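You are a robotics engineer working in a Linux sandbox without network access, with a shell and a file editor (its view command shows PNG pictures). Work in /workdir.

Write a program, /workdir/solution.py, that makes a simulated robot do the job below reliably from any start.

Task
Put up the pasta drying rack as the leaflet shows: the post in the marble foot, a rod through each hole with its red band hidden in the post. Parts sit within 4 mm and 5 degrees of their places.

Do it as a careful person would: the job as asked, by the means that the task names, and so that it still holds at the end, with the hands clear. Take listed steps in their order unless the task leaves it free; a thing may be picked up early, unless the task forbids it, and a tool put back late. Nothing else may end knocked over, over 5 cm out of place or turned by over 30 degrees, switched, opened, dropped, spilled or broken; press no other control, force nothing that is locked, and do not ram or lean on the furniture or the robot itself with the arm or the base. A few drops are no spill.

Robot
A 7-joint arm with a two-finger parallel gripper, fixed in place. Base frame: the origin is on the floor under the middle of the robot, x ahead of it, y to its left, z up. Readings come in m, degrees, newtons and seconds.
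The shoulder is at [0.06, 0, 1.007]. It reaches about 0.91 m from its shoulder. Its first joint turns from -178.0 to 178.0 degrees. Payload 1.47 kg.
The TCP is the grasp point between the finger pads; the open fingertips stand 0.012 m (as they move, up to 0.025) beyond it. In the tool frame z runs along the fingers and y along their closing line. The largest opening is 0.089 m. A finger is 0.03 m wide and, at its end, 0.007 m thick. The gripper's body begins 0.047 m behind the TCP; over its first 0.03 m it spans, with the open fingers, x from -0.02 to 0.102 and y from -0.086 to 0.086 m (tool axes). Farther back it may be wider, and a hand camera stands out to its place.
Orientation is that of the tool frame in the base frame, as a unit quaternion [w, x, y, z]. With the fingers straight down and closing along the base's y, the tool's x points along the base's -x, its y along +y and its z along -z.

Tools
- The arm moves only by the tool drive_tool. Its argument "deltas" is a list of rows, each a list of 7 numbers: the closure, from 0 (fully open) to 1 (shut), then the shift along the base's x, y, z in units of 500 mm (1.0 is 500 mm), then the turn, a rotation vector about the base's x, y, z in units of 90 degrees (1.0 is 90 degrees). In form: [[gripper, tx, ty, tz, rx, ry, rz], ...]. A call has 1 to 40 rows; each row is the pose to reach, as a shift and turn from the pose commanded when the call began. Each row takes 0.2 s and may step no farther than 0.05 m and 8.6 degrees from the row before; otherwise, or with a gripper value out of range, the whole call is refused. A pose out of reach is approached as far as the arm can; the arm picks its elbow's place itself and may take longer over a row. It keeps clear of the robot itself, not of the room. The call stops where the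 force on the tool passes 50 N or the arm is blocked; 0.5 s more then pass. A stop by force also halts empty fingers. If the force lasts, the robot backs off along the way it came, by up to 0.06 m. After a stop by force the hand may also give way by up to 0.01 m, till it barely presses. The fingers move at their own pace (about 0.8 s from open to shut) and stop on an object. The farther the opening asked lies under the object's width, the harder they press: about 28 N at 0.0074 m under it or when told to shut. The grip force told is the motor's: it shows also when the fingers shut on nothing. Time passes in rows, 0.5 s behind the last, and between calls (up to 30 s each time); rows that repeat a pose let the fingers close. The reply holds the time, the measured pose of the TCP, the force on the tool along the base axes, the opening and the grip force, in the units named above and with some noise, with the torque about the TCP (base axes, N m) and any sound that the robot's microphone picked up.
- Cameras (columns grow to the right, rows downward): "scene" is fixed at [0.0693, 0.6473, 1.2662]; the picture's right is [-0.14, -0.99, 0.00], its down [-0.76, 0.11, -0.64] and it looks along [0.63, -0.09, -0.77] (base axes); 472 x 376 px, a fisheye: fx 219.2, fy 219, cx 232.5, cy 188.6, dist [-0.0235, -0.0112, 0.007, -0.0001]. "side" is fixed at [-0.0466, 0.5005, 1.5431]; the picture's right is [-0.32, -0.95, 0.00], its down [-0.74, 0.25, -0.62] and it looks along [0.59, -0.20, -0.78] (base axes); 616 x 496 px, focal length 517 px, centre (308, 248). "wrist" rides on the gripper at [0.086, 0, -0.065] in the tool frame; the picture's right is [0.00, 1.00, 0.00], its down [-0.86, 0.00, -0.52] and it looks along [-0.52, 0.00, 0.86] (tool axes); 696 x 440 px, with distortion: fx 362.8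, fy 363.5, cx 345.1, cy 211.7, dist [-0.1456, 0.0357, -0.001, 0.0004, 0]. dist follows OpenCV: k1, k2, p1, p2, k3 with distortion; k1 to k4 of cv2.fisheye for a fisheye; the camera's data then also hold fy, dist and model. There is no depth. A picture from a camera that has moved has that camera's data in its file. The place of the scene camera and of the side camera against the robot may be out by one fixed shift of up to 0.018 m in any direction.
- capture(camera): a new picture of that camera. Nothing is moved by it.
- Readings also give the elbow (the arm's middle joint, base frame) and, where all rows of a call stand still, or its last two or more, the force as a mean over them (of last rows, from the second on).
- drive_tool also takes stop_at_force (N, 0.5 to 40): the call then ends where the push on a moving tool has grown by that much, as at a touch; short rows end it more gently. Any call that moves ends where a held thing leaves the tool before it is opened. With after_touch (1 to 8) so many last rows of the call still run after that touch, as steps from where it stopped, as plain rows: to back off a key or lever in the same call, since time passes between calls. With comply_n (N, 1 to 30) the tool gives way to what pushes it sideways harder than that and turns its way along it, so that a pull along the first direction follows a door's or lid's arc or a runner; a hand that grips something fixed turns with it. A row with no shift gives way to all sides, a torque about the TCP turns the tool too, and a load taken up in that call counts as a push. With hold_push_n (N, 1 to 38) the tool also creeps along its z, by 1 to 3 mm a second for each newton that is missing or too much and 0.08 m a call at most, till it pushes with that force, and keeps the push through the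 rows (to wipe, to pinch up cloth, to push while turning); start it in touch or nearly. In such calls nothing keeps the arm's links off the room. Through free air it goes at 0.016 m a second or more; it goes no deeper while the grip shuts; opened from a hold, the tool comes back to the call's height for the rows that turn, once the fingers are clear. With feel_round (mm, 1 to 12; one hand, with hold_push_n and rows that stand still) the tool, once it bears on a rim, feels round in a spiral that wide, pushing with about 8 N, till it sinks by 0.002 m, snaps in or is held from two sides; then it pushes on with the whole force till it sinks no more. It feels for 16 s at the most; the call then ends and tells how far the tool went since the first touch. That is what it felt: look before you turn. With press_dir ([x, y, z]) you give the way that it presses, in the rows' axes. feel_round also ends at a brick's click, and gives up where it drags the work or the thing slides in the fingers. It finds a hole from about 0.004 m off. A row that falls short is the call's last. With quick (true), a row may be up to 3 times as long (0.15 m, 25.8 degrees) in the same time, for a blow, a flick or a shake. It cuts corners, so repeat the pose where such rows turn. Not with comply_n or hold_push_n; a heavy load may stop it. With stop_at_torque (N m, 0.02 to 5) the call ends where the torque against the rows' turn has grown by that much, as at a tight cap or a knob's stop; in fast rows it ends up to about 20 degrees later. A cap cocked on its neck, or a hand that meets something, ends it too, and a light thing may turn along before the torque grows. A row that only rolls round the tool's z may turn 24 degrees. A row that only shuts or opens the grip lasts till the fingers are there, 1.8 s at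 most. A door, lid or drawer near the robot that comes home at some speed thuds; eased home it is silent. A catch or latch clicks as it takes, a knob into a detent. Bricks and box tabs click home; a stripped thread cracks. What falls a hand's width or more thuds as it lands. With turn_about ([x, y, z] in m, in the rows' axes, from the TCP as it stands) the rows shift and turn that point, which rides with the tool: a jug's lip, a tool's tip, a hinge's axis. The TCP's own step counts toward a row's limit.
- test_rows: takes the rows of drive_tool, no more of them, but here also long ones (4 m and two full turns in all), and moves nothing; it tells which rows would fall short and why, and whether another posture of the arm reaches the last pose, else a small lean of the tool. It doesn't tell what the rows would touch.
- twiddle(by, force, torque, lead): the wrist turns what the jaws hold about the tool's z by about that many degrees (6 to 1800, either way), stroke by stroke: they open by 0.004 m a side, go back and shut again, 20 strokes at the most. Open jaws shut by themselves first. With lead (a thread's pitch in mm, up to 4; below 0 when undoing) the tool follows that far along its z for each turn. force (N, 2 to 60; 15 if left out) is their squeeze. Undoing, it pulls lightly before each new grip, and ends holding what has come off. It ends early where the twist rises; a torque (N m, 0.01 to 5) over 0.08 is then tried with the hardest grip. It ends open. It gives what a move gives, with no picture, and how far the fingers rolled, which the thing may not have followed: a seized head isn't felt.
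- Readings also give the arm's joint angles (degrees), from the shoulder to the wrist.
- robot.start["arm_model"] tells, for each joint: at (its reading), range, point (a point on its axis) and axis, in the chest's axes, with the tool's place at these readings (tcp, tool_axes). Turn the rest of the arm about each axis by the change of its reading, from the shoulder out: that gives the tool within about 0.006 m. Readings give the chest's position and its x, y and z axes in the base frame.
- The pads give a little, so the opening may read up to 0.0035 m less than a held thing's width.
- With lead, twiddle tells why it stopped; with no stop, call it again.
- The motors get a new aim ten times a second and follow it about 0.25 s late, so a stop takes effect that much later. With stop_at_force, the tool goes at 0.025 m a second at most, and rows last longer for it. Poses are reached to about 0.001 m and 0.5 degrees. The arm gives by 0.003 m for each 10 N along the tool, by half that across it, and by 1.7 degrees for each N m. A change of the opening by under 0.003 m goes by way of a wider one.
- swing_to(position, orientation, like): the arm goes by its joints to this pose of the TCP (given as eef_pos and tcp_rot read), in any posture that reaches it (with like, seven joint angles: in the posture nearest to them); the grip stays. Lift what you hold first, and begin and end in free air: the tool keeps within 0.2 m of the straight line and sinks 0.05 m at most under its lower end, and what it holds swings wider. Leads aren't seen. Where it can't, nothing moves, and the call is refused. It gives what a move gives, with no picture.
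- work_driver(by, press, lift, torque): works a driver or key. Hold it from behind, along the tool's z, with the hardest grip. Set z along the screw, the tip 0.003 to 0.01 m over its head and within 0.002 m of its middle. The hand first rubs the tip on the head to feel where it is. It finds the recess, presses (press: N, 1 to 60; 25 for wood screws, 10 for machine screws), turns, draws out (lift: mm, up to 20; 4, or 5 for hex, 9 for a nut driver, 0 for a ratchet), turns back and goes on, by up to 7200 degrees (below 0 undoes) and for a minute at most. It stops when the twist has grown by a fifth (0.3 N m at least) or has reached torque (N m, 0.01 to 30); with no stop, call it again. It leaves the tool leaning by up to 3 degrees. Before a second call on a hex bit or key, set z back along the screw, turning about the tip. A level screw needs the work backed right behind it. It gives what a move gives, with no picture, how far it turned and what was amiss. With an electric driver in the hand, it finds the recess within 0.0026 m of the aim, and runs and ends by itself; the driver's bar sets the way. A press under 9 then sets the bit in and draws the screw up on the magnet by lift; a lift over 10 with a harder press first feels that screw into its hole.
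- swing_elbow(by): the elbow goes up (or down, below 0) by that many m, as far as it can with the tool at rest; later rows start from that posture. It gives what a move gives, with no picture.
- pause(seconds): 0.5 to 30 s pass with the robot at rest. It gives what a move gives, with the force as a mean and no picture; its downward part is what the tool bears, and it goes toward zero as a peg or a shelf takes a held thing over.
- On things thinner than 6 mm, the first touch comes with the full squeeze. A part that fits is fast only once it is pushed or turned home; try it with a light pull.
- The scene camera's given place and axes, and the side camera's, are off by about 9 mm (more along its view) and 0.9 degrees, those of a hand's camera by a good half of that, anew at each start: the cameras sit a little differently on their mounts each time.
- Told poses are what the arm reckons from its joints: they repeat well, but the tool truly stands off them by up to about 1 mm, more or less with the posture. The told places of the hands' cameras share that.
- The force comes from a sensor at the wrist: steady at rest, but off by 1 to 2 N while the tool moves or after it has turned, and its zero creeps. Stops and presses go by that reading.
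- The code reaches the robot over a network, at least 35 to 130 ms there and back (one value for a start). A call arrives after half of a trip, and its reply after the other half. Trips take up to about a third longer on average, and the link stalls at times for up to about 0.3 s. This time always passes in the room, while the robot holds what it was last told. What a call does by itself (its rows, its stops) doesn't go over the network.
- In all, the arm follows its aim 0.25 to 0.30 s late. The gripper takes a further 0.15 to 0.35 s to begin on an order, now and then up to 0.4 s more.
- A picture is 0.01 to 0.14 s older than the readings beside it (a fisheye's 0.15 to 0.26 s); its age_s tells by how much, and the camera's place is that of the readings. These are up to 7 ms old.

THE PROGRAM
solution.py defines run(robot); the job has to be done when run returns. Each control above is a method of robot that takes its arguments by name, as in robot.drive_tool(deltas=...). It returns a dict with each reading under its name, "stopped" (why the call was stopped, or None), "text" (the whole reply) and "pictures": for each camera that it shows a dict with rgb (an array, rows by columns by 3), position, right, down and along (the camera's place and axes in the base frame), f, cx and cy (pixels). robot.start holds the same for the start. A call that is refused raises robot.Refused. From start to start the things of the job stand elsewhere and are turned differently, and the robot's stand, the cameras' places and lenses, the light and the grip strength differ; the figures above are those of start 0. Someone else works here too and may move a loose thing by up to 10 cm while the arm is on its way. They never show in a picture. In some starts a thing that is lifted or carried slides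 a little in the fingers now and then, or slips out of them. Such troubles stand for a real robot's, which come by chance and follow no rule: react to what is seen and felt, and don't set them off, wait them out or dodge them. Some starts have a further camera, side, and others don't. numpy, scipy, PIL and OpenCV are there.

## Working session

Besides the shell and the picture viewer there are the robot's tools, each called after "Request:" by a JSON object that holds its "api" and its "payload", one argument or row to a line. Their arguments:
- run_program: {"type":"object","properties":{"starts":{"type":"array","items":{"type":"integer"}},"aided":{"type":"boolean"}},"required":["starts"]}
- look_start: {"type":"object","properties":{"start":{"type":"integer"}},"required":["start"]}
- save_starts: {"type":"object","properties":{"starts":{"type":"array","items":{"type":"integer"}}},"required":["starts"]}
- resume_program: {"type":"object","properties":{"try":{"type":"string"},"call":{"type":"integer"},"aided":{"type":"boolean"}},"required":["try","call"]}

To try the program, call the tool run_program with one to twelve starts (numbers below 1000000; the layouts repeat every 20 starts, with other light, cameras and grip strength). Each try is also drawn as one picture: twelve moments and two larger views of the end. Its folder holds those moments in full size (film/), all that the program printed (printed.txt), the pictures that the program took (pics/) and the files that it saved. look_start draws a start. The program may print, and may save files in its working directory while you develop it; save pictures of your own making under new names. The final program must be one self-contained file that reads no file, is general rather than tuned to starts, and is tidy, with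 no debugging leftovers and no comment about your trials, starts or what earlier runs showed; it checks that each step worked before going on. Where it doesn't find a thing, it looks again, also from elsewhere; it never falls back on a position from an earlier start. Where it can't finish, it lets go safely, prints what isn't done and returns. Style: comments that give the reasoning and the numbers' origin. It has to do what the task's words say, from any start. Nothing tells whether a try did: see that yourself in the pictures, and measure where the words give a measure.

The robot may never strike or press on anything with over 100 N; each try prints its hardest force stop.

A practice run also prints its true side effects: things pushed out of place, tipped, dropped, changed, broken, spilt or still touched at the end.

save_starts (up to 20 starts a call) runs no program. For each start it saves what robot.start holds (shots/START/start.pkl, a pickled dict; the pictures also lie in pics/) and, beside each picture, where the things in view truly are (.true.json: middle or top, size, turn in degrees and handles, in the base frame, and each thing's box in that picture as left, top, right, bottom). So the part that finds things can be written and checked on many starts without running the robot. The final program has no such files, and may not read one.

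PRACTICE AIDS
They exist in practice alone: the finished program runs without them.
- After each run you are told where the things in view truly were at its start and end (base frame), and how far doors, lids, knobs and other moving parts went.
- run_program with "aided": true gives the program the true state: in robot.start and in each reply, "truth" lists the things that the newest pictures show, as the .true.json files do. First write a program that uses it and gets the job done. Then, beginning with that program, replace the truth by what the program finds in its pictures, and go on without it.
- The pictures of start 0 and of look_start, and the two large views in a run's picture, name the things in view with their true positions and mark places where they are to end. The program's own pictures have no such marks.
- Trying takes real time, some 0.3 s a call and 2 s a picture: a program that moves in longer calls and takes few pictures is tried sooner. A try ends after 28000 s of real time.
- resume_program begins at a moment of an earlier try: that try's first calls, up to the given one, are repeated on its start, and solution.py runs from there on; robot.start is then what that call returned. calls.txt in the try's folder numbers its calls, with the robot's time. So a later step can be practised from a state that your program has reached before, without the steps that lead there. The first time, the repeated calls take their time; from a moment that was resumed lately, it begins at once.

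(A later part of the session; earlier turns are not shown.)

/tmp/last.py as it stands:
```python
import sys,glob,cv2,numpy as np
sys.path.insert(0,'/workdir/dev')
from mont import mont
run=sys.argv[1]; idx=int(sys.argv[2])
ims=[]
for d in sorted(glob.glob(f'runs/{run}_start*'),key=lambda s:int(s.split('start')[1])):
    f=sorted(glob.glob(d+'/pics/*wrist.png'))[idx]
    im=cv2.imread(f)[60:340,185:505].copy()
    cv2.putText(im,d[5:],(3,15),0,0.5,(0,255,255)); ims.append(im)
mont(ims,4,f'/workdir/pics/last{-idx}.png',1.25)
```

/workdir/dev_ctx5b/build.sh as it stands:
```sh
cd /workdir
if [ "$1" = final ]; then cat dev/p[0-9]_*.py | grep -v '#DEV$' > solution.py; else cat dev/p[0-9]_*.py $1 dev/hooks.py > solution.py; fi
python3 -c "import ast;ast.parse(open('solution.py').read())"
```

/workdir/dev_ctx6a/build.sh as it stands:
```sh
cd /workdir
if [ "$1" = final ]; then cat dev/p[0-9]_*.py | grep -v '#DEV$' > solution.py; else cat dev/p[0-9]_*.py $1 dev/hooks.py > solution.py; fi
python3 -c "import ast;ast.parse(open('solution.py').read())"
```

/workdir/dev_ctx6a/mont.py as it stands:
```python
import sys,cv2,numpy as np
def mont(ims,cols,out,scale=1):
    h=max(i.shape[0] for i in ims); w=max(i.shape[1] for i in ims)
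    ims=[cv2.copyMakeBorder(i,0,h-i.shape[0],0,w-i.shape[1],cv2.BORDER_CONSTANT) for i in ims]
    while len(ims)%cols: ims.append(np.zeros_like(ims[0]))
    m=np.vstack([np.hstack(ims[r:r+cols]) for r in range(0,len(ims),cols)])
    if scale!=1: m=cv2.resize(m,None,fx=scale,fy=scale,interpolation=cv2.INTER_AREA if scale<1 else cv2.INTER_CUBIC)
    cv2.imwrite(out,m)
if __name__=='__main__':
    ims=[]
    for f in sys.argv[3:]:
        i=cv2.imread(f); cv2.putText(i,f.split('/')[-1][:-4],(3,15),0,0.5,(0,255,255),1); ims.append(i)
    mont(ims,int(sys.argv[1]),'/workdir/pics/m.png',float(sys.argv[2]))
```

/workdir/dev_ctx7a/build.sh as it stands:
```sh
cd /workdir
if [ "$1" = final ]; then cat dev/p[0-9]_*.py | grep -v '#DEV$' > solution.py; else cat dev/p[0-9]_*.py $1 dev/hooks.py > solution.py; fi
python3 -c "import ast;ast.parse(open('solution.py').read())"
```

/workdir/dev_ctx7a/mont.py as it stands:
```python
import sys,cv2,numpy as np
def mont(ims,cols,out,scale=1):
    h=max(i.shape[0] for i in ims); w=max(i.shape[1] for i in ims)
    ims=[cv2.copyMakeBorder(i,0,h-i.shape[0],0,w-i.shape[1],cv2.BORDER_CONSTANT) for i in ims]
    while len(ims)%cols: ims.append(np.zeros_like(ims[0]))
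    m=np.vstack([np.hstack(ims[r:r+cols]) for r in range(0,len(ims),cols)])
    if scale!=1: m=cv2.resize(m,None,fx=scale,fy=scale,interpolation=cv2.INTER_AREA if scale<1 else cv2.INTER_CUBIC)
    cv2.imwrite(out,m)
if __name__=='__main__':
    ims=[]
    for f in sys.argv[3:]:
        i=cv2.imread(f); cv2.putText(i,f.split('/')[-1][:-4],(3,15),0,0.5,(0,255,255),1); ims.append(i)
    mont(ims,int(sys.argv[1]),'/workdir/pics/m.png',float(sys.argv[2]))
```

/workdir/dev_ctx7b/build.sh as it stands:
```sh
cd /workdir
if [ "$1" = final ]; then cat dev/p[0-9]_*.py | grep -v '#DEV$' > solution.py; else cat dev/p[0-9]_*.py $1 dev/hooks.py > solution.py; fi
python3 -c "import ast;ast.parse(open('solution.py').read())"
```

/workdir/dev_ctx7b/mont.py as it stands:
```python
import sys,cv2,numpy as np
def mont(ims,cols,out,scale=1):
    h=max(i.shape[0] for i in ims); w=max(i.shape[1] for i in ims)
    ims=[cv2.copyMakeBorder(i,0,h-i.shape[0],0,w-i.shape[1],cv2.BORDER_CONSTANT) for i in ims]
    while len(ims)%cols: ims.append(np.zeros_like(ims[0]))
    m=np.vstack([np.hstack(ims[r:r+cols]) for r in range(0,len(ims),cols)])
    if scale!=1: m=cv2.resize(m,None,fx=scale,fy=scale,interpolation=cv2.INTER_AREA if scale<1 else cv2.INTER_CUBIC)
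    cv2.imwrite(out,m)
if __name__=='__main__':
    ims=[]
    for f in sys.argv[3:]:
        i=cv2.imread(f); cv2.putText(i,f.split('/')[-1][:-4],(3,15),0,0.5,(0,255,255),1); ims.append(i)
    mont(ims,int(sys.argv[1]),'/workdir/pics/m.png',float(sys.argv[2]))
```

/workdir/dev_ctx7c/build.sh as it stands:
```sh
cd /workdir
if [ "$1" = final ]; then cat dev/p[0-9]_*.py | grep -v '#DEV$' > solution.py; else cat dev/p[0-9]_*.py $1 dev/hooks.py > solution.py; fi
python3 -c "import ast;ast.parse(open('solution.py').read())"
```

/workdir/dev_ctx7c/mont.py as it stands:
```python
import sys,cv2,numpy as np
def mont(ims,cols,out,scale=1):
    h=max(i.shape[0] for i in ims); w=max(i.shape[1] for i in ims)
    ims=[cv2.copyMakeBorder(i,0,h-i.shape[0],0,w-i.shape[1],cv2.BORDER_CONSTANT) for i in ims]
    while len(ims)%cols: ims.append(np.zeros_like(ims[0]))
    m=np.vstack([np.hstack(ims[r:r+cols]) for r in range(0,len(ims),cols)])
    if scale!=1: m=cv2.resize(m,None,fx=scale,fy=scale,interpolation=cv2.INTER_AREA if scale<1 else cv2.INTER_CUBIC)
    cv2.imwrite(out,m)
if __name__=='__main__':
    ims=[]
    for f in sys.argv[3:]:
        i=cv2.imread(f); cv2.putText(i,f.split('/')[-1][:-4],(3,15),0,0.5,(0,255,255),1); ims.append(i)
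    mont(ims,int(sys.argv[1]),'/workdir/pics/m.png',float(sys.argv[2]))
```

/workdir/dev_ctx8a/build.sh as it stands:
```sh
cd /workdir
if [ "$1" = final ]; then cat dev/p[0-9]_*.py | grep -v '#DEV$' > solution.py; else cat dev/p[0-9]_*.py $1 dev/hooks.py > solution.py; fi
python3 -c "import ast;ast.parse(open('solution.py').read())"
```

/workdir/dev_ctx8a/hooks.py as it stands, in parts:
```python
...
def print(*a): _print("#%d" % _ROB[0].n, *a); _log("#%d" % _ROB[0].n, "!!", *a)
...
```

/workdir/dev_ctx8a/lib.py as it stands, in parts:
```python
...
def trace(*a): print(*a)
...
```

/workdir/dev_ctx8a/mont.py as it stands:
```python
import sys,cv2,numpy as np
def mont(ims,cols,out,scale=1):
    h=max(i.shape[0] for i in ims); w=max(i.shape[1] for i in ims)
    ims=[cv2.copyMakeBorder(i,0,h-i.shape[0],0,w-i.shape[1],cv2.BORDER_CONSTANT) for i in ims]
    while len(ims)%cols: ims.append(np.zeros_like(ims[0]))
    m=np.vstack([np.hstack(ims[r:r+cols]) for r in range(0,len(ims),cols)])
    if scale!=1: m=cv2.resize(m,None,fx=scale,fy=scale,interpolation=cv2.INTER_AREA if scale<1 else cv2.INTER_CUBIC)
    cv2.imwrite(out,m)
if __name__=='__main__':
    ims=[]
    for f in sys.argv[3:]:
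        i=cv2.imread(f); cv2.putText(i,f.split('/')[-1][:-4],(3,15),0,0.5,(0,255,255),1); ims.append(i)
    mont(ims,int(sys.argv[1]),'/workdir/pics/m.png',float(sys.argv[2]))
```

```bash
cat /tmp/s0.txt /tmp/s1.txt | grep -v ^left | sed -e "s/'pieces.*'off': [0-9.]*//" | python3 -c "
import sys,re
for l in sys.stdin:
    if l.startswith('   calls'): print('   ',re.findall(r\"'wall': \(.*?\)|'paper': \(.*?\)|'forced': \[.*?\]\",l))
    else: print(l.rstrip())"
```

```text
== start 0 8 rods The rack is up.
    ["'wall': (0.129, 0)", "'paper': (0.036, 5, True)", "'forced': [(50, 1.1), (50, 0.7), (20, 0.7), (20, 0.7), (20, 0.7), (20, 0.7), (20, 0.7), (20, 0.8), (50, 0.7), (20, 0.6)]"]
== start 1 8 rods The rack is up.
    ["'wall': (0.143, 0)", "'paper': (0.013, 0, False)", "'forced': [(50, 0.5), (50, 0.4), (20, 0.5), (20, 0.5), (20, 0.5), (20, 0.5), (20, 0.4), (20, 0.4), (20, 0.4), (20, 0.3)]"]
== start 2 8 rods The rack is up.
    ["'wall': (0.08, 0)", "'paper': (0.055, 6, False)", "'forced': [(50, 0.5), (20, 0.5), (20, 0.5), (20, 0.7), (20, 0.7), (20, 0.7), (20, 0.5), (20, 0.5), (50, 0.7), (20, 0.3)]"]
== start 3 8 rods The rack is up.
    ["'wall': (0.145, 0)", "'paper': (0.059, 6, False)", "'forced': [(50, 0.7), (20, 0.6), (20, 0.7), (20, 0.8), (20, 0.8), (20, 0.7), (50, 0.7), (20, 0.5), (20, 0.3)]"]
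== start 4 8 rods The rack is up.
    ["'wall': (0.08, 0)", "'paper': (0.043, 5, False)", "'forced': [(50, 0.4), (50, 0.5), (50, 0.7), (50, 0.7), (50, 0.7), (20, 0.8), (20, 0.8), (20, 0.8), (20, 0.8), (50, 0.7), (20, 0.6), (20, 0.6), (20, 0.6)]"]
== start 5 8 rods The rack is up.
    ["'wall': (0.05, 0)", "'paper': (0.018, 0, True)", "'forced': [(50, 0.5), (50, 0.4), (20, 0.5), (20, 0.6), (20, 0.8), (20, 0.7), (20, 0.8), (20, 0.6), (20, 0.7), (20, 0.7), (20, 0.7), (20, 0.6)]"]
== start 6 8 rods The rack is up.
    ["'wall': (0.116, 0)", "'paper': (0.046, 4, True)", "'forced': [(50, 0.8), (50, 0.7), (20, 0.7), (50, 0.8), (20, 0.8), (20, 1.0), (20, 1.0), (20, 0.8), (20, 0.7), (20, 0.6)]"]
== start 7 8 rods The rack is up.
    ["'wall': (0.145, 0)", "'paper': (0.054, 7, True)", "'forced': [(50, 0.7), (20, 0.6), (20, 0.7), (20, 0.5), (20, 0.8), (20, 0.8), (20, 0.7), (50, 0.7), (20, 0.5), (20, 0.3)]"]
== start 8 8 rods The rack is up.
    ["'wall': (0.093, 0)", "'paper': (0.044, 5, False)", "'forced': [(50, 0.5), (50, 0.5), (20, 0.5), (20, 0.5), (20, 0.8), (20, 0.5), (20, 0.8), (20, 0.6), (20, 0.5), (20, 0.5), (20, 0.7), (20, 0.7), (20, 0.3)]"]
== start 9 8 rods Setback: a rod doesn't stay in the middle.
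The rack is up.
    ["'wall': (0.129, 0)", "'paper': (0.057, 4, True)", "'forced': [(50, 1.1), (50, 0.7), (20, 0.8), (20, 0.7), (20, 0.7), (20, 0.8), (20, 0.8), (20, 0.7), (20, 1.0), (20, 0.8), (50, 0.7), (20, 0.6)]"]
== start 10 8 rods The rack is up.
    ["'wall': (0.08, 0)", "'paper': (0.061, 0, True)", "'forced': [(50, 0.5), (50, 0.7), (20, 0.8), (20, 0.8), (20, 0.9), (20, 0.7), (50, 0.7), (20, 0.6)]"]
== start 11 8 rods The rack is up.
    ["'wall': (0.141, 0)", "'paper': (0.093, 1, False)", "'forced': [(50, 0.6), (50, 0.7), (50, 0.7), (50, 0.7), (20, 0.7), (20, 0.8), (20, 0.6), (20, 0.7), (20, 0.7), (20, 0.7), (50, 0.7), (20, 0.4)]"]
== start 12 8 rods The rack is up.
    ["'wall': (0.143, 0)", "'paper': (0.019, 3, True)", "'forced': [(50, 0.5), (50, 0.4), (20, 0.5), (20, 0.4), (20, 0.4), (20, 0.4), (20, 0.4), (20, 0.5), (20, 0.4), (20, 0.4), (20, 0.3)]"]
== start 13 8 rods The rack is up.
    ["'wall': (0.101, 0)", "'paper': (0.029, 4, True)", "'forced': [(50, 0.5), (20, 0.5), (20, 0.8), (20, 0.7), (20, 0.7), (20, 0.8), (20, 0.7), (50, 0.7), (20, 0.6), (20, 0.6)]"]
== start 14 8 rods The rack is up.
    ["'wall': (0.148, 0)", "'paper': (0.072, 0, True)", "'forced': [(50, 0.7), (50, 0.7), (50, 0.7), (20, 0.8), (20, 0.7), (20, 0.7), (20, 0.8), (20, 0.7), (50, 0.7), (20, 0.6), (20, 0.6), (20, 0.3)]"]
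== start 15 8 rods The rack is up.
    ["'wall': (0.144, 0)", "'paper': (0.023, 0, False)", "'forced': [(50, 0.4), (20, 0.6), (20, 0.5), (20, 0.5), (20, 0.4), (20, 0.4), (20, 0.4), (20, 0.5), (20, 0.5), (20, 0.3)]"]
== start 16 8 rods The rack is up.
    ["'wall': (0.16, 0)", "'paper': (0.054, 5, True)", "'forced': [(50, 0.4), (50, 0.4), (20, 0.5), (20, 0.5), (20, 0.5), (20, 0.4), (20, 0.5), (20, 0.3)]"]
== start 17 8 rods The rack is up.
    ["'wall': (0.144, 0)", "'paper': (0.017, 7, True)", "'forced': [(50, 0.4), (20, 0.5), (20, 0.5), (20, 0.7), (20, 0.8), (20, 0.8), (20, 0.7), (20, 0.7), (20, 0.5), (20, 0.3)]"]
== start 18 8 rods The rack is up.
    ["'wall': (0.128, 0)", "'paper': (0.035, 7, True)", "'forced': [(50, 0.7), (50, 0.7), (20, 0.7), (20, 0.8), (20, 0.8), (20, 1.0), (20, 0.8), (20, 0.7), (50, 0.7), (20, 0.6), (20, 0.6), (20, 0.6)]"]
== start 19 8 rods The rack is up.
    ["'wall': (0.143, 0)", "'paper': (0.03, 0, False)", "'forced': [(50, 0.5), (20, 0.6), (20, 0.7), (20, 0.6), (20, 0.7), (20, 0.6), (20, 0.7), (50, 0.7), (20, 0.5), (20, 0.3)]"]
```

```bash
cd /workdir; sh dev/build.sh
```

```text
(no output)
```

Request:
{"api": "run_program", "payload": {
  "starts": [96,97,98,99,100,101,102,103,104,105,106,107]
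}}

```text
start 96: the program ran to its end; ended at 782 s after 364 calls; force stops 0; side effects: none; picture: runs/023_start96/film.png
truly, at the start (base frame, m): rack post middle [0.412, -0.395, 0.758], turned -90.0 degrees; drying rod middle [0.375, 0.259, 0.758], turned -68.0 degrees; drying rod middle [0.392, 0.217, 0.758], turned -68.0 degrees; drying rod middle [0.409, 0.176, 0.758], turned -68.0 degrees; drying rod middle [0.426, 0.134, 0.758], turned -68.0 degrees; drying rod middle [0.393, -0.192, 0.758], turned -92.0 degrees; drying rod middle [0.392, -0.237, 0.758], turned -92.0 degrees; drying rod middle [0.39, -0.282, 0.758], turned -92.0 degrees; drying rod middle [0.388, -0.327, 0.758], turned -92.0 degrees; rod rest middle [0.391, -0.26, 0.748], turned -92.0 degrees
truly, at the end (base frame, m): rack post middle [0.465, -0.04, 0.889], turned 90.0 degrees; drying rod middle [0.466, -0.04, 0.933], turned 67.0 degrees; drying rod middle [0.465, -0.04, 0.914], turned 45.0 degrees; drying rod middle [0.466, -0.04, 0.895], turned 23.0 degrees; drying rod middle [0.466, -0.04, 0.876], turned 0.0 degrees; drying rod middle [0.466, -0.04, 0.952], turned 90.0 degrees; drying rod middle [0.466, -0.04, 0.971], turned -67.0 degrees; drying rod middle [0.466, -0.04, 0.99], turned 135.0 degrees; drying rod middle [0.466, -0.04, 1.009], turned 158.0 degrees; leaflet middle [0.718, -0.004, 0.873], turned -90.0 degrees; marble foot middle [0.465, -0.04, 0.756], turned -90.0 degrees; rod rest middle [0.401, 0.195, 0.748], turned -68.0 degrees
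#364 The rack is up.
#364 real 1086 cpu 114 pics 71

start 97: the program ran to its end; ended at 721 s after 338 calls; force stops 0; side effects: none; picture: runs/023_start97/film.png
truly, at the start (base frame, m): rack post middle [0.462, -0.445, 0.758], turned -90.0 degrees; drying rod middle [0.406, 0.229, 0.758], turned -65.0 degrees; drying rod middle [0.425, 0.189, 0.758], turned -65.0 degrees; drying rod middle [0.444, 0.148, 0.758], turned -65.0 degrees; drying rod middle [0.463, 0.107, 0.758], turned -65.0 degrees; drying rod middle [0.464, -0.231, 0.758], turned -77.0 degrees; drying rod middle [0.474, -0.275, 0.758], turned -77.0 degrees; drying rod middle [0.485, -0.319, 0.758], turned -77.0 degrees; drying rod middle [0.495, -0.362, 0.758], turned -77.0 degrees; rod rest middle [0.48, -0.298, 0.748], turned -77.0 degrees
truly, at the end (base frame, m): rack post middle [0.515, -0.09, 0.889], turned -90.0 degrees; drying rod middle [0.515, -0.09, 0.933], turned 68.0 degrees; drying rod middle [0.516, -0.09, 0.914], turned 45.0 degrees; drying rod middle [0.516, -0.09, 0.895], turned 22.0 degrees; drying rod middle [0.516, -0.09, 0.876], turned 1.0 degrees; drying rod middle [0.515, -0.09, 0.952], turned -90.0 degrees; drying rod middle [0.516, -0.09, 0.971], turned -67.0 degrees; drying rod middle [0.516, -0.09, 0.99], turned 135.0 degrees; drying rod middle [0.515, -0.089, 1.009], turned -22.0 degrees; marble foot middle [0.515, -0.09, 0.756], turned -90.0 degrees; rod rest middle [0.48, -0.298, 0.748], turned -77.0 degrees
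#285 Setback: the part has left the fingers.
#338 The rack is up.
#338 real 1062 cpu 116 pics 72

start 98: the program ran to its end; ended at 859 s after 391 calls; force stops 0; side effects: none; picture: runs/023_start98/film.png
truly, at the start (base frame, m): rack post middle [0.783, 0.082, 0.758], turned -45.0 degrees; drying rod middle [0.271, 0.513, 0.758], turned -18.0 degrees; drying rod middle [0.314, 0.5, 0.758], turned -18.0 degrees; drying rod middle [0.357, 0.486, 0.758], turned -18.0 degrees; drying rod middle [0.4, 0.472, 0.758], turned -18.0 degrees; drying rod middle [0.633, 0.244, 0.758], turned -39.0 degrees; drying rod middle [0.668, 0.215, 0.758], turned -39.0 degrees; drying rod middle [0.703, 0.187, 0.758], turned -39.0 degrees; drying rod middle [0.738, 0.159, 0.758], turned -39.0 degrees; rod rest middle [0.336, 0.493, 0.748], turned -18.0 degrees; marble foot middle [0.569, 0.371, 0.756], turned -45.0 degrees
truly, at the end (base frame, m): rack post middle [0.569, 0.371, 0.889], turned -45.0 degrees; drying rod middle [0.57, 0.371, 0.933], turned 113.0 degrees; drying rod middle [0.569, 0.371, 0.914], turned -90.0 degrees; drying rod middle [0.57, 0.372, 0.895], turned -112.0 degrees; drying rod middle [0.569, 0.372, 0.876], turned -135.0 degrees; drying rod middle [0.569, 0.37, 0.952], turned -45.0 degrees; drying rod middle [0.57, 0.371, 0.971], turned -23.0 degrees; drying rod middle [0.57, 0.372, 0.99], turned 1.0 degrees; drying rod middle [0.569, 0.373, 1.009], turned 23.0 degrees; marble foot middle [0.569, 0.371, 0.756], turned -45.0 degrees; rod rest middle [0.686, 0.2, 0.748], turned -39.0 degrees
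#391 The rack is up.
#391 real 1220 cpu 89 pics 78

start 99: the program ran to its end; ended at 729 s after 345 calls; force stops 0; side effects: none; picture: runs/023_start99/film.png
truly, at the start (base frame, m): rack post middle [0.462, -0.495, 0.758], turned -90.0 degrees; drying rod middle [0.475, 0.17, 0.758], turned -63.0 degrees; drying rod middle [0.495, 0.13, 0.758], turned -63.0 degrees; drying rod middle [0.515, 0.089, 0.758], turned -63.0 degrees; drying rod middle [0.536, 0.049, 0.758], turned -63.0 degrees; drying rod middle [0.456, -0.274, 0.758], turned -87.0 degrees; drying rod middle [0.458, -0.319, 0.758], turned -87.0 degrees; drying rod middle [0.461, -0.364, 0.758], turned -87.0 degrees; drying rod middle [0.463, -0.409, 0.758], turned -87.0 degrees; rod rest middle [0.506, 0.108, 0.748], turned -63.0 degrees; marble foot middle [0.515, -0.14, 0.756], turned -90.0 degrees; leaflet middle [0.79, -0.063, 0.873], turned -93.0 degrees
truly, at the end (base frame, m): rack post middle [0.515, -0.14, 0.889], turned -90.0 degrees; drying rod middle [0.515, -0.139, 1.009], turned -23.0 degrees; drying rod middle [0.515, -0.141, 0.914], turned 45.0 degrees; drying rod middle [0.516, -0.14, 0.895], turned 23.0 degrees; drying rod middle [0.516, -0.14, 0.876], turned 0.0 degrees; drying rod middle [0.515, -0.139, 0.933], turned -112.0 degrees; drying rod middle [0.515, -0.14, 0.952], turned -90.0 degrees; drying rod middle [0.516, -0.14, 0.971], turned 113.0 degrees; drying rod middle [0.516, -0.14, 0.99], turned 135.0 degrees; marble foot middle [0.515, -0.14, 0.756], turned -90.0 degrees; rod rest middle [0.506, 0.108, 0.748], turned -63.0 degrees; rod rest middle [0.459, -0.342, 0.748], turned -87.0 degrees
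#345 The rack is up.
#345 real 1041 cpu 110 pics 71

start 100: the program ran to its end; ended at 781 s after 352 calls; force stops 0; side effects: none; picture: runs/023_start100/film.png
truly, at the start (base frame, m): rack post middle [0.748, 0.118, 0.758], turned -45.0 degrees; drying rod middle [0.331, 0.612, 0.758], turned -58.0 degrees; drying rod middle [0.355, 0.573, 0.758], turned -58.0 degrees; drying rod middle [0.379, 0.535, 0.758], turned -58.0 degrees; drying rod middle [0.403, 0.497, 0.758], turned -58.0 degrees; drying rod middle [0.673, 0.321, 0.758], turned -44.0 degrees; drying rod middle [0.706, 0.29, 0.758], turned -44.0 degrees; drying rod middle [0.739, 0.259, 0.758], turned -44.0 degrees; drying rod middle [0.771, 0.228, 0.758], turned -44.0 degrees; marble foot middle [0.534, 0.407, 0.756], turned -45.0 degrees; rod rest middle [0.368, 0.553, 0.748], turned -58.0 degrees
truly, at the end (base frame, m): rack post middle [0.534, 0.407, 0.889], turned -45.0 degrees; drying rod middle [0.533, 0.407, 0.933], turned -67.0 degrees; drying rod middle [0.534, 0.407, 0.914], turned -89.0 degrees; drying rod middle [0.534, 0.407, 0.895], turned -112.0 degrees; drying rod middle [0.535, 0.407, 0.876], turned -134.0 degrees; drying rod middle [0.534, 0.407, 0.952], turned -45.0 degrees; drying rod middle [0.534, 0.408, 0.971], turned -22.0 degrees; drying rod middle [0.534, 0.407, 0.99], turned 0.0 degrees; drying rod middle [0.534, 0.408, 1.009], turned 23.0 degrees; marble foot middle [0.534, 0.407, 0.756], turned -45.0 degrees; rod rest middle [0.723, 0.274, 0.748], turned -44.0 degrees; leaflet middle [0.786, 0.562, 0.873], turned -43.0 degrees
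#352 The rack is up.
#352 real 1054 cpu 85 pics 70

start 101: the program ran to its end; ended at 791 s after 374 calls; force stops 0; side effects: none; picture: runs/023_start101/film.png
truly, at the start (base frame, m): rack post middle [0.412, -0.345, 0.758], turned -90.0 degrees; drying rod middle [0.383, 0.331, 0.758], turned -69.0 degrees; drying rod middle [0.4, 0.289, 0.758], turned -69.0 degrees; drying rod middle [0.416, 0.247, 0.758], turned -69.0 degrees; drying rod middle [0.433, 0.205, 0.758], turned -69.0 degrees; drying rod middle [0.459, -0.133, 0.758], turned -84.0 degrees; drying rod middle [0.464, -0.178, 0.758], turned -84.0 degrees; drying rod middle [0.468, -0.223, 0.758], turned -84.0 degrees; drying rod middle [0.473, -0.268, 0.758], turned -84.0 degrees; marble foot middle [0.465, 0.01, 0.756], turned -90.0 degrees; rod rest middle [0.466, -0.202, 0.748], turned -84.0 degrees; leaflet middle [0.735, 0.059, 0.873], turned -96.0 degrees
truly, at the end (base frame, m): rack post middle [0.465, 0.01, 0.889], turned 90.0 degrees; drying rod middle [0.465, 0.009, 1.009], turned -23.0 degrees; drying rod middle [0.465, 0.009, 0.933], turned 67.0 degrees; drying rod middle [0.465, 0.01, 0.914], turned 44.0 degrees; drying rod middle [0.466, 0.009, 0.895], turned 22.0 degrees; drying rod middle [0.465, 0.01, 0.876], turned -2.0 degrees; drying rod middle [0.464, 0.009, 0.952], turned 90.0 degrees; drying rod middle [0.464, 0.009, 0.971], turned 112.0 degrees; drying rod middle [0.465, 0.009, 0.99], turned 135.0 degrees; leaflet middle [0.735, 0.059, 0.873], turned -96.0 degrees; marble foot middle [0.465, 0.01, 0.756], turned -90.0 degrees; rod rest middle [0.408, 0.267, 0.748], turned -69.0 degrees
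#374 The rack is up.
#374 real 1190 cpu 115 pics 75

start 102: the program ran to its end; ended at 835 s after 384 calls; force stops 0; side effects: none; picture: runs/023_start102/film.png
truly, at the start (base frame, m): rack post middle [0.462, -0.345, 0.758], turned -90.0 degrees; drying rod middle [0.48, 0.304, 0.758], turned -115.0 degrees; drying rod middle [0.461, 0.263, 0.758], turned -115.0 degrees; drying rod middle [0.441, 0.222, 0.758], turned -115.0 degrees; drying rod middle [0.422, 0.181, 0.758], turned -115.0 degrees; drying rod middle [0.401, -0.139, 0.758], turned -81.0 degrees; drying rod middle [0.408, -0.183, 0.758], turned -81.0 degrees; drying rod middle [0.415, -0.227, 0.758], turned -81.0 degrees; drying rod middle [0.422, -0.272, 0.758], turned -81.0 degrees; rod rest middle [0.451, 0.241, 0.748], turned -115.0 degrees; marble foot middle [0.515, 0.01, 0.756], turned -90.0 degrees
truly, at the end (base frame, m): rack post middle [0.515, 0.01, 0.889], turned -90.0 degrees; drying rod middle [0.516, 0.01, 1.009], turned 158.0 degrees; drying rod middle [0.514, 0.01, 0.914], turned 46.0 degrees; drying rod middle [0.516, 0.01, 0.876], turned 180.0 degrees; drying rod middle [0.516, 0.01, 0.895], turned -157.0 degrees; drying rod middle [0.515, 0.01, 0.933], turned -112.0 degrees; drying rod middle [0.516, 0.01, 0.952], turned 90.0 degrees; drying rod middle [0.515, 0.009, 0.971], turned 113.0 degrees; drying rod middle [0.515, 0.009, 0.99], turned 135.0 degrees; marble foot middle [0.515, 0.01, 0.756], turned -90.0 degrees; rod rest middle [0.412, -0.206, 0.748], turned -81.0 degrees
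#384 The rack is up.
#384 real 1181 cpu 120 pics 75

start 103: the program ran to its end; ended at 848 s after 399 calls; force stops 0; side effects: none; picture: runs/023_start103/film.png
truly, at the start (base frame, m): rack post middle [0.462, -0.545, 0.758], turned -90.0 degrees; drying rod middle [0.46, 0.121, 0.758], turned -97.0 degrees; drying rod middle [0.454, 0.077, 0.758], turned -97.0 degrees; drying rod middle [0.448, 0.032, 0.758], turned -97.0 degrees; drying rod middle [0.442, -0.013, 0.758], turned -97.0 degrees; drying rod middle [0.479, -0.313, 0.758], turned -93.0 degrees; drying rod middle [0.477, -0.358, 0.758], turned -93.0 degrees; drying rod middle [0.474, -0.403, 0.758], turned -93.0 degrees; drying rod middle [0.471, -0.448, 0.758], turned -93.0 degrees; rod rest middle [0.475, -0.382, 0.748], turned -93.0 degrees
truly, at the end (base frame, m): rack post middle [0.515, -0.189, 0.889], turned -90.0 degrees; drying rod middle [0.515, -0.19, 0.933], turned 67.0 degrees; drying rod middle [0.516, -0.189, 0.914], turned 44.0 degrees; drying rod middle [0.515, -0.188, 0.895], turned 23.0 degrees; drying rod middle [0.516, -0.19, 0.876], turned 0.0 degrees; drying rod middle [0.515, -0.189, 0.952], turned -90.0 degrees; drying rod middle [0.515, -0.189, 0.971], turned -67.0 degrees; drying rod middle [0.515, -0.189, 0.99], turned 136.0 degrees; drying rod middle [0.515, -0.189, 1.009], turned -22.0 degrees; marble foot middle [0.515, -0.19, 0.756], turned -90.0 degrees; rod rest middle [0.451, 0.053, 0.748], turned -97.0 degrees
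#64 Setback: the part sits askew in the fingers.
#242 Setback: the part has left the fingers.
#399 The rack is up.
#399 real 1202 cpu 140 pics 83

start 104: the program ran to its end; ended at 886 s after 399 calls; force stops 0; side effects: none; picture: runs/023_start104/film.png
truly, at the start (base frame, m): rack post middle [0.677, 0.118, 0.758], turned -45.0 degrees; drying rod middle [0.184, 0.574, 0.758], turned -29.0 degrees; drying rod middle [0.223, 0.552, 0.758], turned -29.0 degrees; drying rod middle [0.263, 0.53, 0.758], turned -29.0 degrees; drying rod middle [0.302, 0.509, 0.758], turned -29.0 degrees; drying rod middle [0.532, 0.245, 0.758], turned -44.0 degrees; drying rod middle [0.564, 0.213, 0.758], turned -44.0 degrees; drying rod middle [0.596, 0.182, 0.758], turned -44.0 degrees; drying rod middle [0.628, 0.15, 0.758], turned -44.0 degrees; rod rest middle [0.244, 0.541, 0.748], turned -29.0 degrees; marble foot middle [0.463, 0.407, 0.756], turned -45.0 degrees
truly, at the end (base frame, m): rack post middle [0.463, 0.407, 0.889], turned -45.0 degrees; drying rod middle [0.463, 0.407, 0.933], turned -67.0 degrees; drying rod middle [0.464, 0.407, 0.914], turned -90.0 degrees; drying rod middle [0.464, 0.407, 0.895], turned -112.0 degrees; drying rod middle [0.464, 0.407, 0.876], turned -135.0 degrees; drying rod middle [0.464, 0.407, 0.952], turned -45.0 degrees; drying rod middle [0.463, 0.407, 0.971], turned -22.0 degrees; drying rod middle [0.463, 0.407, 0.99], turned -179.0 degrees; drying rod middle [0.463, 0.408, 1.009], turned 23.0 degrees; marble foot middle [0.463, 0.407, 0.756], turned -45.0 degrees; leaflet middle [0.558, 0.631, 0.873], turned -45.0 degrees; rod rest middle [0.244, 0.541, 0.748], turned -29.0 degrees
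#102 Setback: the part sits askew in the fingers.
#399 The rack is up.
#399 real 1187 cpu 103 pics 81

start 105: the program ran to its end; ended at 879 s after 404 calls; force stops 0; side effects: none; picture: runs/023_start105/film.png
truly, at the start (base frame, m): rack post middle [0.606, 0.118, 0.758], turned -45.0 degrees; drying rod middle [0.222, 0.676, 0.758], turned -49.0 degrees; drying rod middle [0.251, 0.642, 0.758], turned -49.0 degrees; drying rod middle [0.281, 0.609, 0.758], turned -49.0 degrees; drying rod middle [0.311, 0.575, 0.758], turned -49.0 degrees; drying rod middle [0.461, 0.269, 0.758], turned -44.0 degrees; drying rod middle [0.494, 0.238, 0.758], turned -44.0 degrees; drying rod middle [0.526, 0.207, 0.758], turned -44.0 degrees; drying rod middle [0.558, 0.175, 0.758], turned -44.0 degrees; rod rest middle [0.511, 0.221, 0.748], turned -44.0 degrees; marble foot middle [0.392, 0.407, 0.756], turned -45.0 degrees; leaflet middle [0.616, 0.504, 0.873], turned -47.0 degrees
truly, at the end (base frame, m): rack post middle [0.393, 0.407, 0.889], turned -45.0 degrees; drying rod middle [0.392, 0.407, 1.009], turned -158.0 degrees; drying rod middle [0.393, 0.406, 0.914], turned -90.0 degrees; drying rod middle [0.394, 0.406, 0.895], turned -112.0 degrees; drying rod middle [0.393, 0.406, 0.876], turned -135.0 degrees; drying rod middle [0.393, 0.406, 0.933], turned -67.0 degrees; drying rod middle [0.393, 0.406, 0.952], turned -45.0 degrees; drying rod middle [0.393, 0.408, 0.971], turned -22.0 degrees; drying rod middle [0.392, 0.408, 0.99], turned 0.0 degrees; marble foot middle [0.392, 0.407, 0.756], turned -45.0 degrees; rod rest middle [0.511, 0.221, 0.748], turned -44.0 degrees; leaflet middle [0.616, 0.504, 0.873], turned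 -47.0 degrees
#255 Setback: the part sits askew in the fingers.
#404 The rack is up.
#404 real 1216 cpu 113 pics 84

start 106: the program ran to its end; ended at 978 s after 435 calls; force stops 0; side effects: none; picture: runs/023_start106/film.png
truly, at the start (base frame, m): rack post middle [0.677, 0.189, 0.758], turned -45.0 degrees; drying rod middle [0.214, 0.658, 0.758], turned -32.0 degrees; drying rod middle [0.252, 0.634, 0.758], turned -32.0 degrees; drying rod middle [0.29, 0.61, 0.758], turned -32.0 degrees; drying rod middle [0.328, 0.586, 0.758], turned -32.0 degrees; drying rod middle [0.54, 0.353, 0.758], turned -35.0 degrees; drying rod middle [0.577, 0.327, 0.758], turned -35.0 degrees; drying rod middle [0.614, 0.301, 0.758], turned -35.0 degrees; drying rod middle [0.65, 0.275, 0.758], turned -35.0 degrees; rod rest middle [0.596, 0.314, 0.748], turned -35.0 degrees
truly, at the end (base frame, m): rack post middle [0.463, 0.478, 0.889], turned -45.0 degrees; drying rod middle [0.463, 0.478, 1.009], turned 23.0 degrees; drying rod middle [0.463, 0.478, 0.933], turned -68.0 degrees; drying rod middle [0.464, 0.478, 0.914], turned -90.0 degrees; drying rod middle [0.463, 0.478, 0.895], turned -112.0 degrees; drying rod middle [0.463, 0.478, 0.876], turned 45.0 degrees; drying rod middle [0.463, 0.478, 0.952], turned -44.0 degrees; drying rod middle [0.463, 0.478, 0.971], turned -22.0 degrees; drying rod middle [0.463, 0.477, 0.99], turned 0.0 degrees; marble foot middle [0.463, 0.477, 0.756], turned -45.0 degrees; rod rest middle [0.596, 0.314, 0.748], turned -35.0 degrees
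#183 Setback: the part sits askew in the fingers.
#385 Setback: the part has left the fingers.
#435 The rack is up.
#435 real 1296 cpu 119 pics 89

start 107: the program ran to its end; ended at 906 s after 438 calls; force stops 0; side effects: none; picture: runs/023_start107/film.png
truly, at the start (base frame, m): rack post middle [0.462, -0.545, 0.758], turned -90.0 degrees; drying rod middle [0.494, 0.134, 0.758], turned -61.0 degrees; drying rod middle [0.516, 0.095, 0.758], turned -61.0 degrees; drying rod middle [0.538, 0.056, 0.758], turned -61.0 degrees; drying rod middle [0.56, 0.017, 0.758], turned -61.0 degrees; drying rod middle [0.493, -0.348, 0.758], turned -88.0 degrees; drying rod middle [0.495, -0.393, 0.758], turned -88.0 degrees; drying rod middle [0.497, -0.438, 0.758], turned -88.0 degrees; drying rod middle [0.499, -0.483, 0.758], turned -88.0 degrees; rod rest middle [0.496, -0.417, 0.748], turned -88.0 degrees
truly, at the end (base frame, m): rack post middle [0.515, -0.19, 0.889], turned -90.0 degrees; drying rod middle [0.515, -0.19, 0.933], turned 68.0 degrees; drying rod middle [0.516, -0.19, 0.914], turned 46.0 degrees; drying rod middle [0.516, -0.19, 0.895], turned 22.0 degrees; drying rod middle [0.515, -0.19, 0.876], turned 1.0 degrees; drying rod middle [0.515, -0.19, 0.952], turned -89.0 degrees; drying rod middle [0.516, -0.189, 0.971], turned 113.0 degrees; drying rod middle [0.515, -0.19, 0.99], turned -44.0 degrees; drying rod middle [0.516, -0.189, 1.009], turned -22.0 degrees; marble foot middle [0.515, -0.19, 0.756], turned -90.0 degrees; rod rest middle [0.528, 0.074, 0.748], turned -61.0 degrees
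#32 Setback: the part has left the fingers.
#255 Setback: the part has left the fingers.
#283 Setback: the part has left the fingers.
#308 Setback: the fingers didn't get down to the part.
#438 The rack is up.
#438 real 1235 cpu 139 pics 91
```

```bash
cd /workdir; cp -r dev dev_ctx8b; cat > /tmp/st.py <<'E'
import glob,re,numpy as np,sys
allf=[];after=[]
for d in sorted(glob.glob(f'runs/{sys.argv[1]}_*')):
    ev=[]
    for l in open(d+'/trace.txt'):
        m=re.match(r'#(\d+)\s+flat (\d) (\S+)',l)
        if m: ev.append((int(m[1]),'s',int(m[2]),float(m[3])))
        m=re.match(r'#(\d+) (pushed|JAM) (\d)',l)
        if m: ev.append((int(m[1]),m[2],int(m[3]),0))
    calls={}
    for c,t,k,v in ev:
        if t=='s': calls.setdefault(c,{})[k]=v
    out=[];done=set()
    for c,t,k,v in ev:
        if t!='s': out.append(f'{t[0].upper()}{k}')
        elif len(calls[c])==1: out.append(f'{v:.1f}' if out[-1][1:]==str(k) else f'({k}){v:.1f}')
        elif c not in done and len(calls[c])==8: done.add(c); out.append('\n     ['+' '.join('%.1f'%x for x in calls[c].values())+']')
    print(d[5:],' '.join(out))
E
python3 /tmp/st.py 023; python3 /tmp/last.py 023 -1; python3 /tmp/last.py 023 -2
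```

```text
023_start100 P0 -0.8 P1 -1.1 P1 0.6 P2 -2.9 P2 -0.1 P3 -3.5 P3 0.7 P4 -1.3 P4 -0.3 P5 -1.2 P5 -0.4 P6 -1.3 P6 0.0 P7 -0.7 
     [-0.8 0.5 0.2 1.2 -0.1 -0.4 0.4 -0.8] (3)0.8
023_start101 P0 -0.7 P1 0.7 P2 -0.2 P3 0.9 P4 P4 0.4 P5 1.0 P5 -0.5 J6 P6 J6 P6 J6 P6 P6 1.8 P6 -0.3 P7 P7 P7 -0.4 
     [-0.6 0.5 -0.6 0.3 -0.6 -0.8 -0.5 -0.0]
023_start102 P0 -1.5 P0 0.3 P1 -1.2 P1 0.6 P2 -5.1 P2 4.8 P2 1.0 P3 -0.5 P4 -0.8 P5 -0.4 P6 P6 0.1 P7 P7 P7 1.2 P7 0.0 
     [0.1 0.2 0.7 -0.1 -0.8 0.8 1.3 -0.4] (6)1.2 P6 0.8 
     [-0.7 0.1 0.6 -0.0 -1.1 1.1 1.2 -0.2]
023_start103 P0 0.0 P1 -1.4 P1 1.0 P2 0.2 P3 -1.7 P3 0.1 P4 -1.9 P4 -0.0 P5 -0.8 P6 -1.4 P6 -0.6 P7 -0.6 
     [-0.0 1.0 0.0 0.2 0.4 -0.3 -0.2 -0.7]
023_start104 P0 -1.4 P0 -0.3 (0)-1.1 P1 -1.5 P1 0.0 P2 -1.1 P2 -0.2 P3 -2.0 P3 -0.4 P4 -1.6 P4 -0.2 P5 -1.7 P5 0.2 P6 -1.4 P6 0.0 P7 -0.7 
     [-1.5 0.7 0.7 0.7 0.2 1.5 1.2 -1.1] (0)-0.7 (5)0.5
023_start105 P0 -1.6 P0 -0.4 P1 -0.9 P2 -1.4 P2 -0.4 P3 -1.7 P3 -0.1 P4 P4 P4 0.3 P5 -0.9 P6 -0.8 P7 P7 -0.3 
     [-0.7 -1.4 -0.4 0.3 4.0 -0.8 -0.9 -0.2] (1)-1.0 (4)4.0 P4 0.1 
     [-0.8 -1.5 -0.4 0.3 0.1 -0.8 -0.9 -0.2] (1)-1.0
023_start106 P0 2.0 P0 0.4 P1 -1.3 P1 -0.8 P2 0.4 P3 -1.0 P3 0.2 J4 P4 P4 P4 P4 -1.5 P4 0.3 P5 -2.1 P5 -0.9 P6 -1.2 P6 0.2 P7 -0.4 
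     [0.6 0.5 -0.2 -0.1 -0.1 -0.5 0.3 -0.4]
023_start107 P0 -0.0 P1 0.0 P2 -0.8 P3 -1.0 P3 -0.4 P4 -1.5 P4 -0.2 P5 P5 -1.0 P6 P6 0.6 P7 -0.6 
     [-0.4 -0.6 -0.8 -0.5 0.0 -0.8 0.4 -0.7]
023_start96 P0 2.4 P0 -0.3 P1 1.1 P1 -0.1 P2 1.5 P2 -0.3 P3 1.5 P3 0.4 P4 P4 0.9 P5 1.6 P5 0.3 P6 1.5 P6 0.6 P7 1.7 P7 -0.1 
     [0.1 0.6 -0.5 0.5 0.4 0.0 0.1 0.1]
023_start97 P0 -0.3 P1 -0.1 P2 -0.9 P3 -0.9 P4 -1.9 P4 -0.1 P5 -1.0 P5 -0.5 P6 -0.6 P7 -0.3 
     [-0.4 -0.0 -0.3 0.4 0.5 -0.1 -0.6 -0.3]
023_start98 P0 -1.5 P0 0.9 P1 -0.5 P2 -1.3 P2 0.1 P3 P3 P3 -0.5 P4 0.8 P5 P5 P5 -2.2 P5 -0.2 P6 P6 P6 -0.8 P7 -0.8 
     [0.2 -0.4 0.0 -0.2 1.2 0.6 -0.5 -0.8]
023_start99 P0 -0.2 P1 -0.4 P2 -1.1 P2 -0.0 P3 -1.6 P3 0.6 P4 -1.1 P4 -0.1 P5 -0.4 P6 -1.2 P6 0.2 P7 1.1 P7 -0.5 
     [-0.2 -0.1 0.1 0.9 0.7 0.0 0.7 -4.0] (7)-0.7
```

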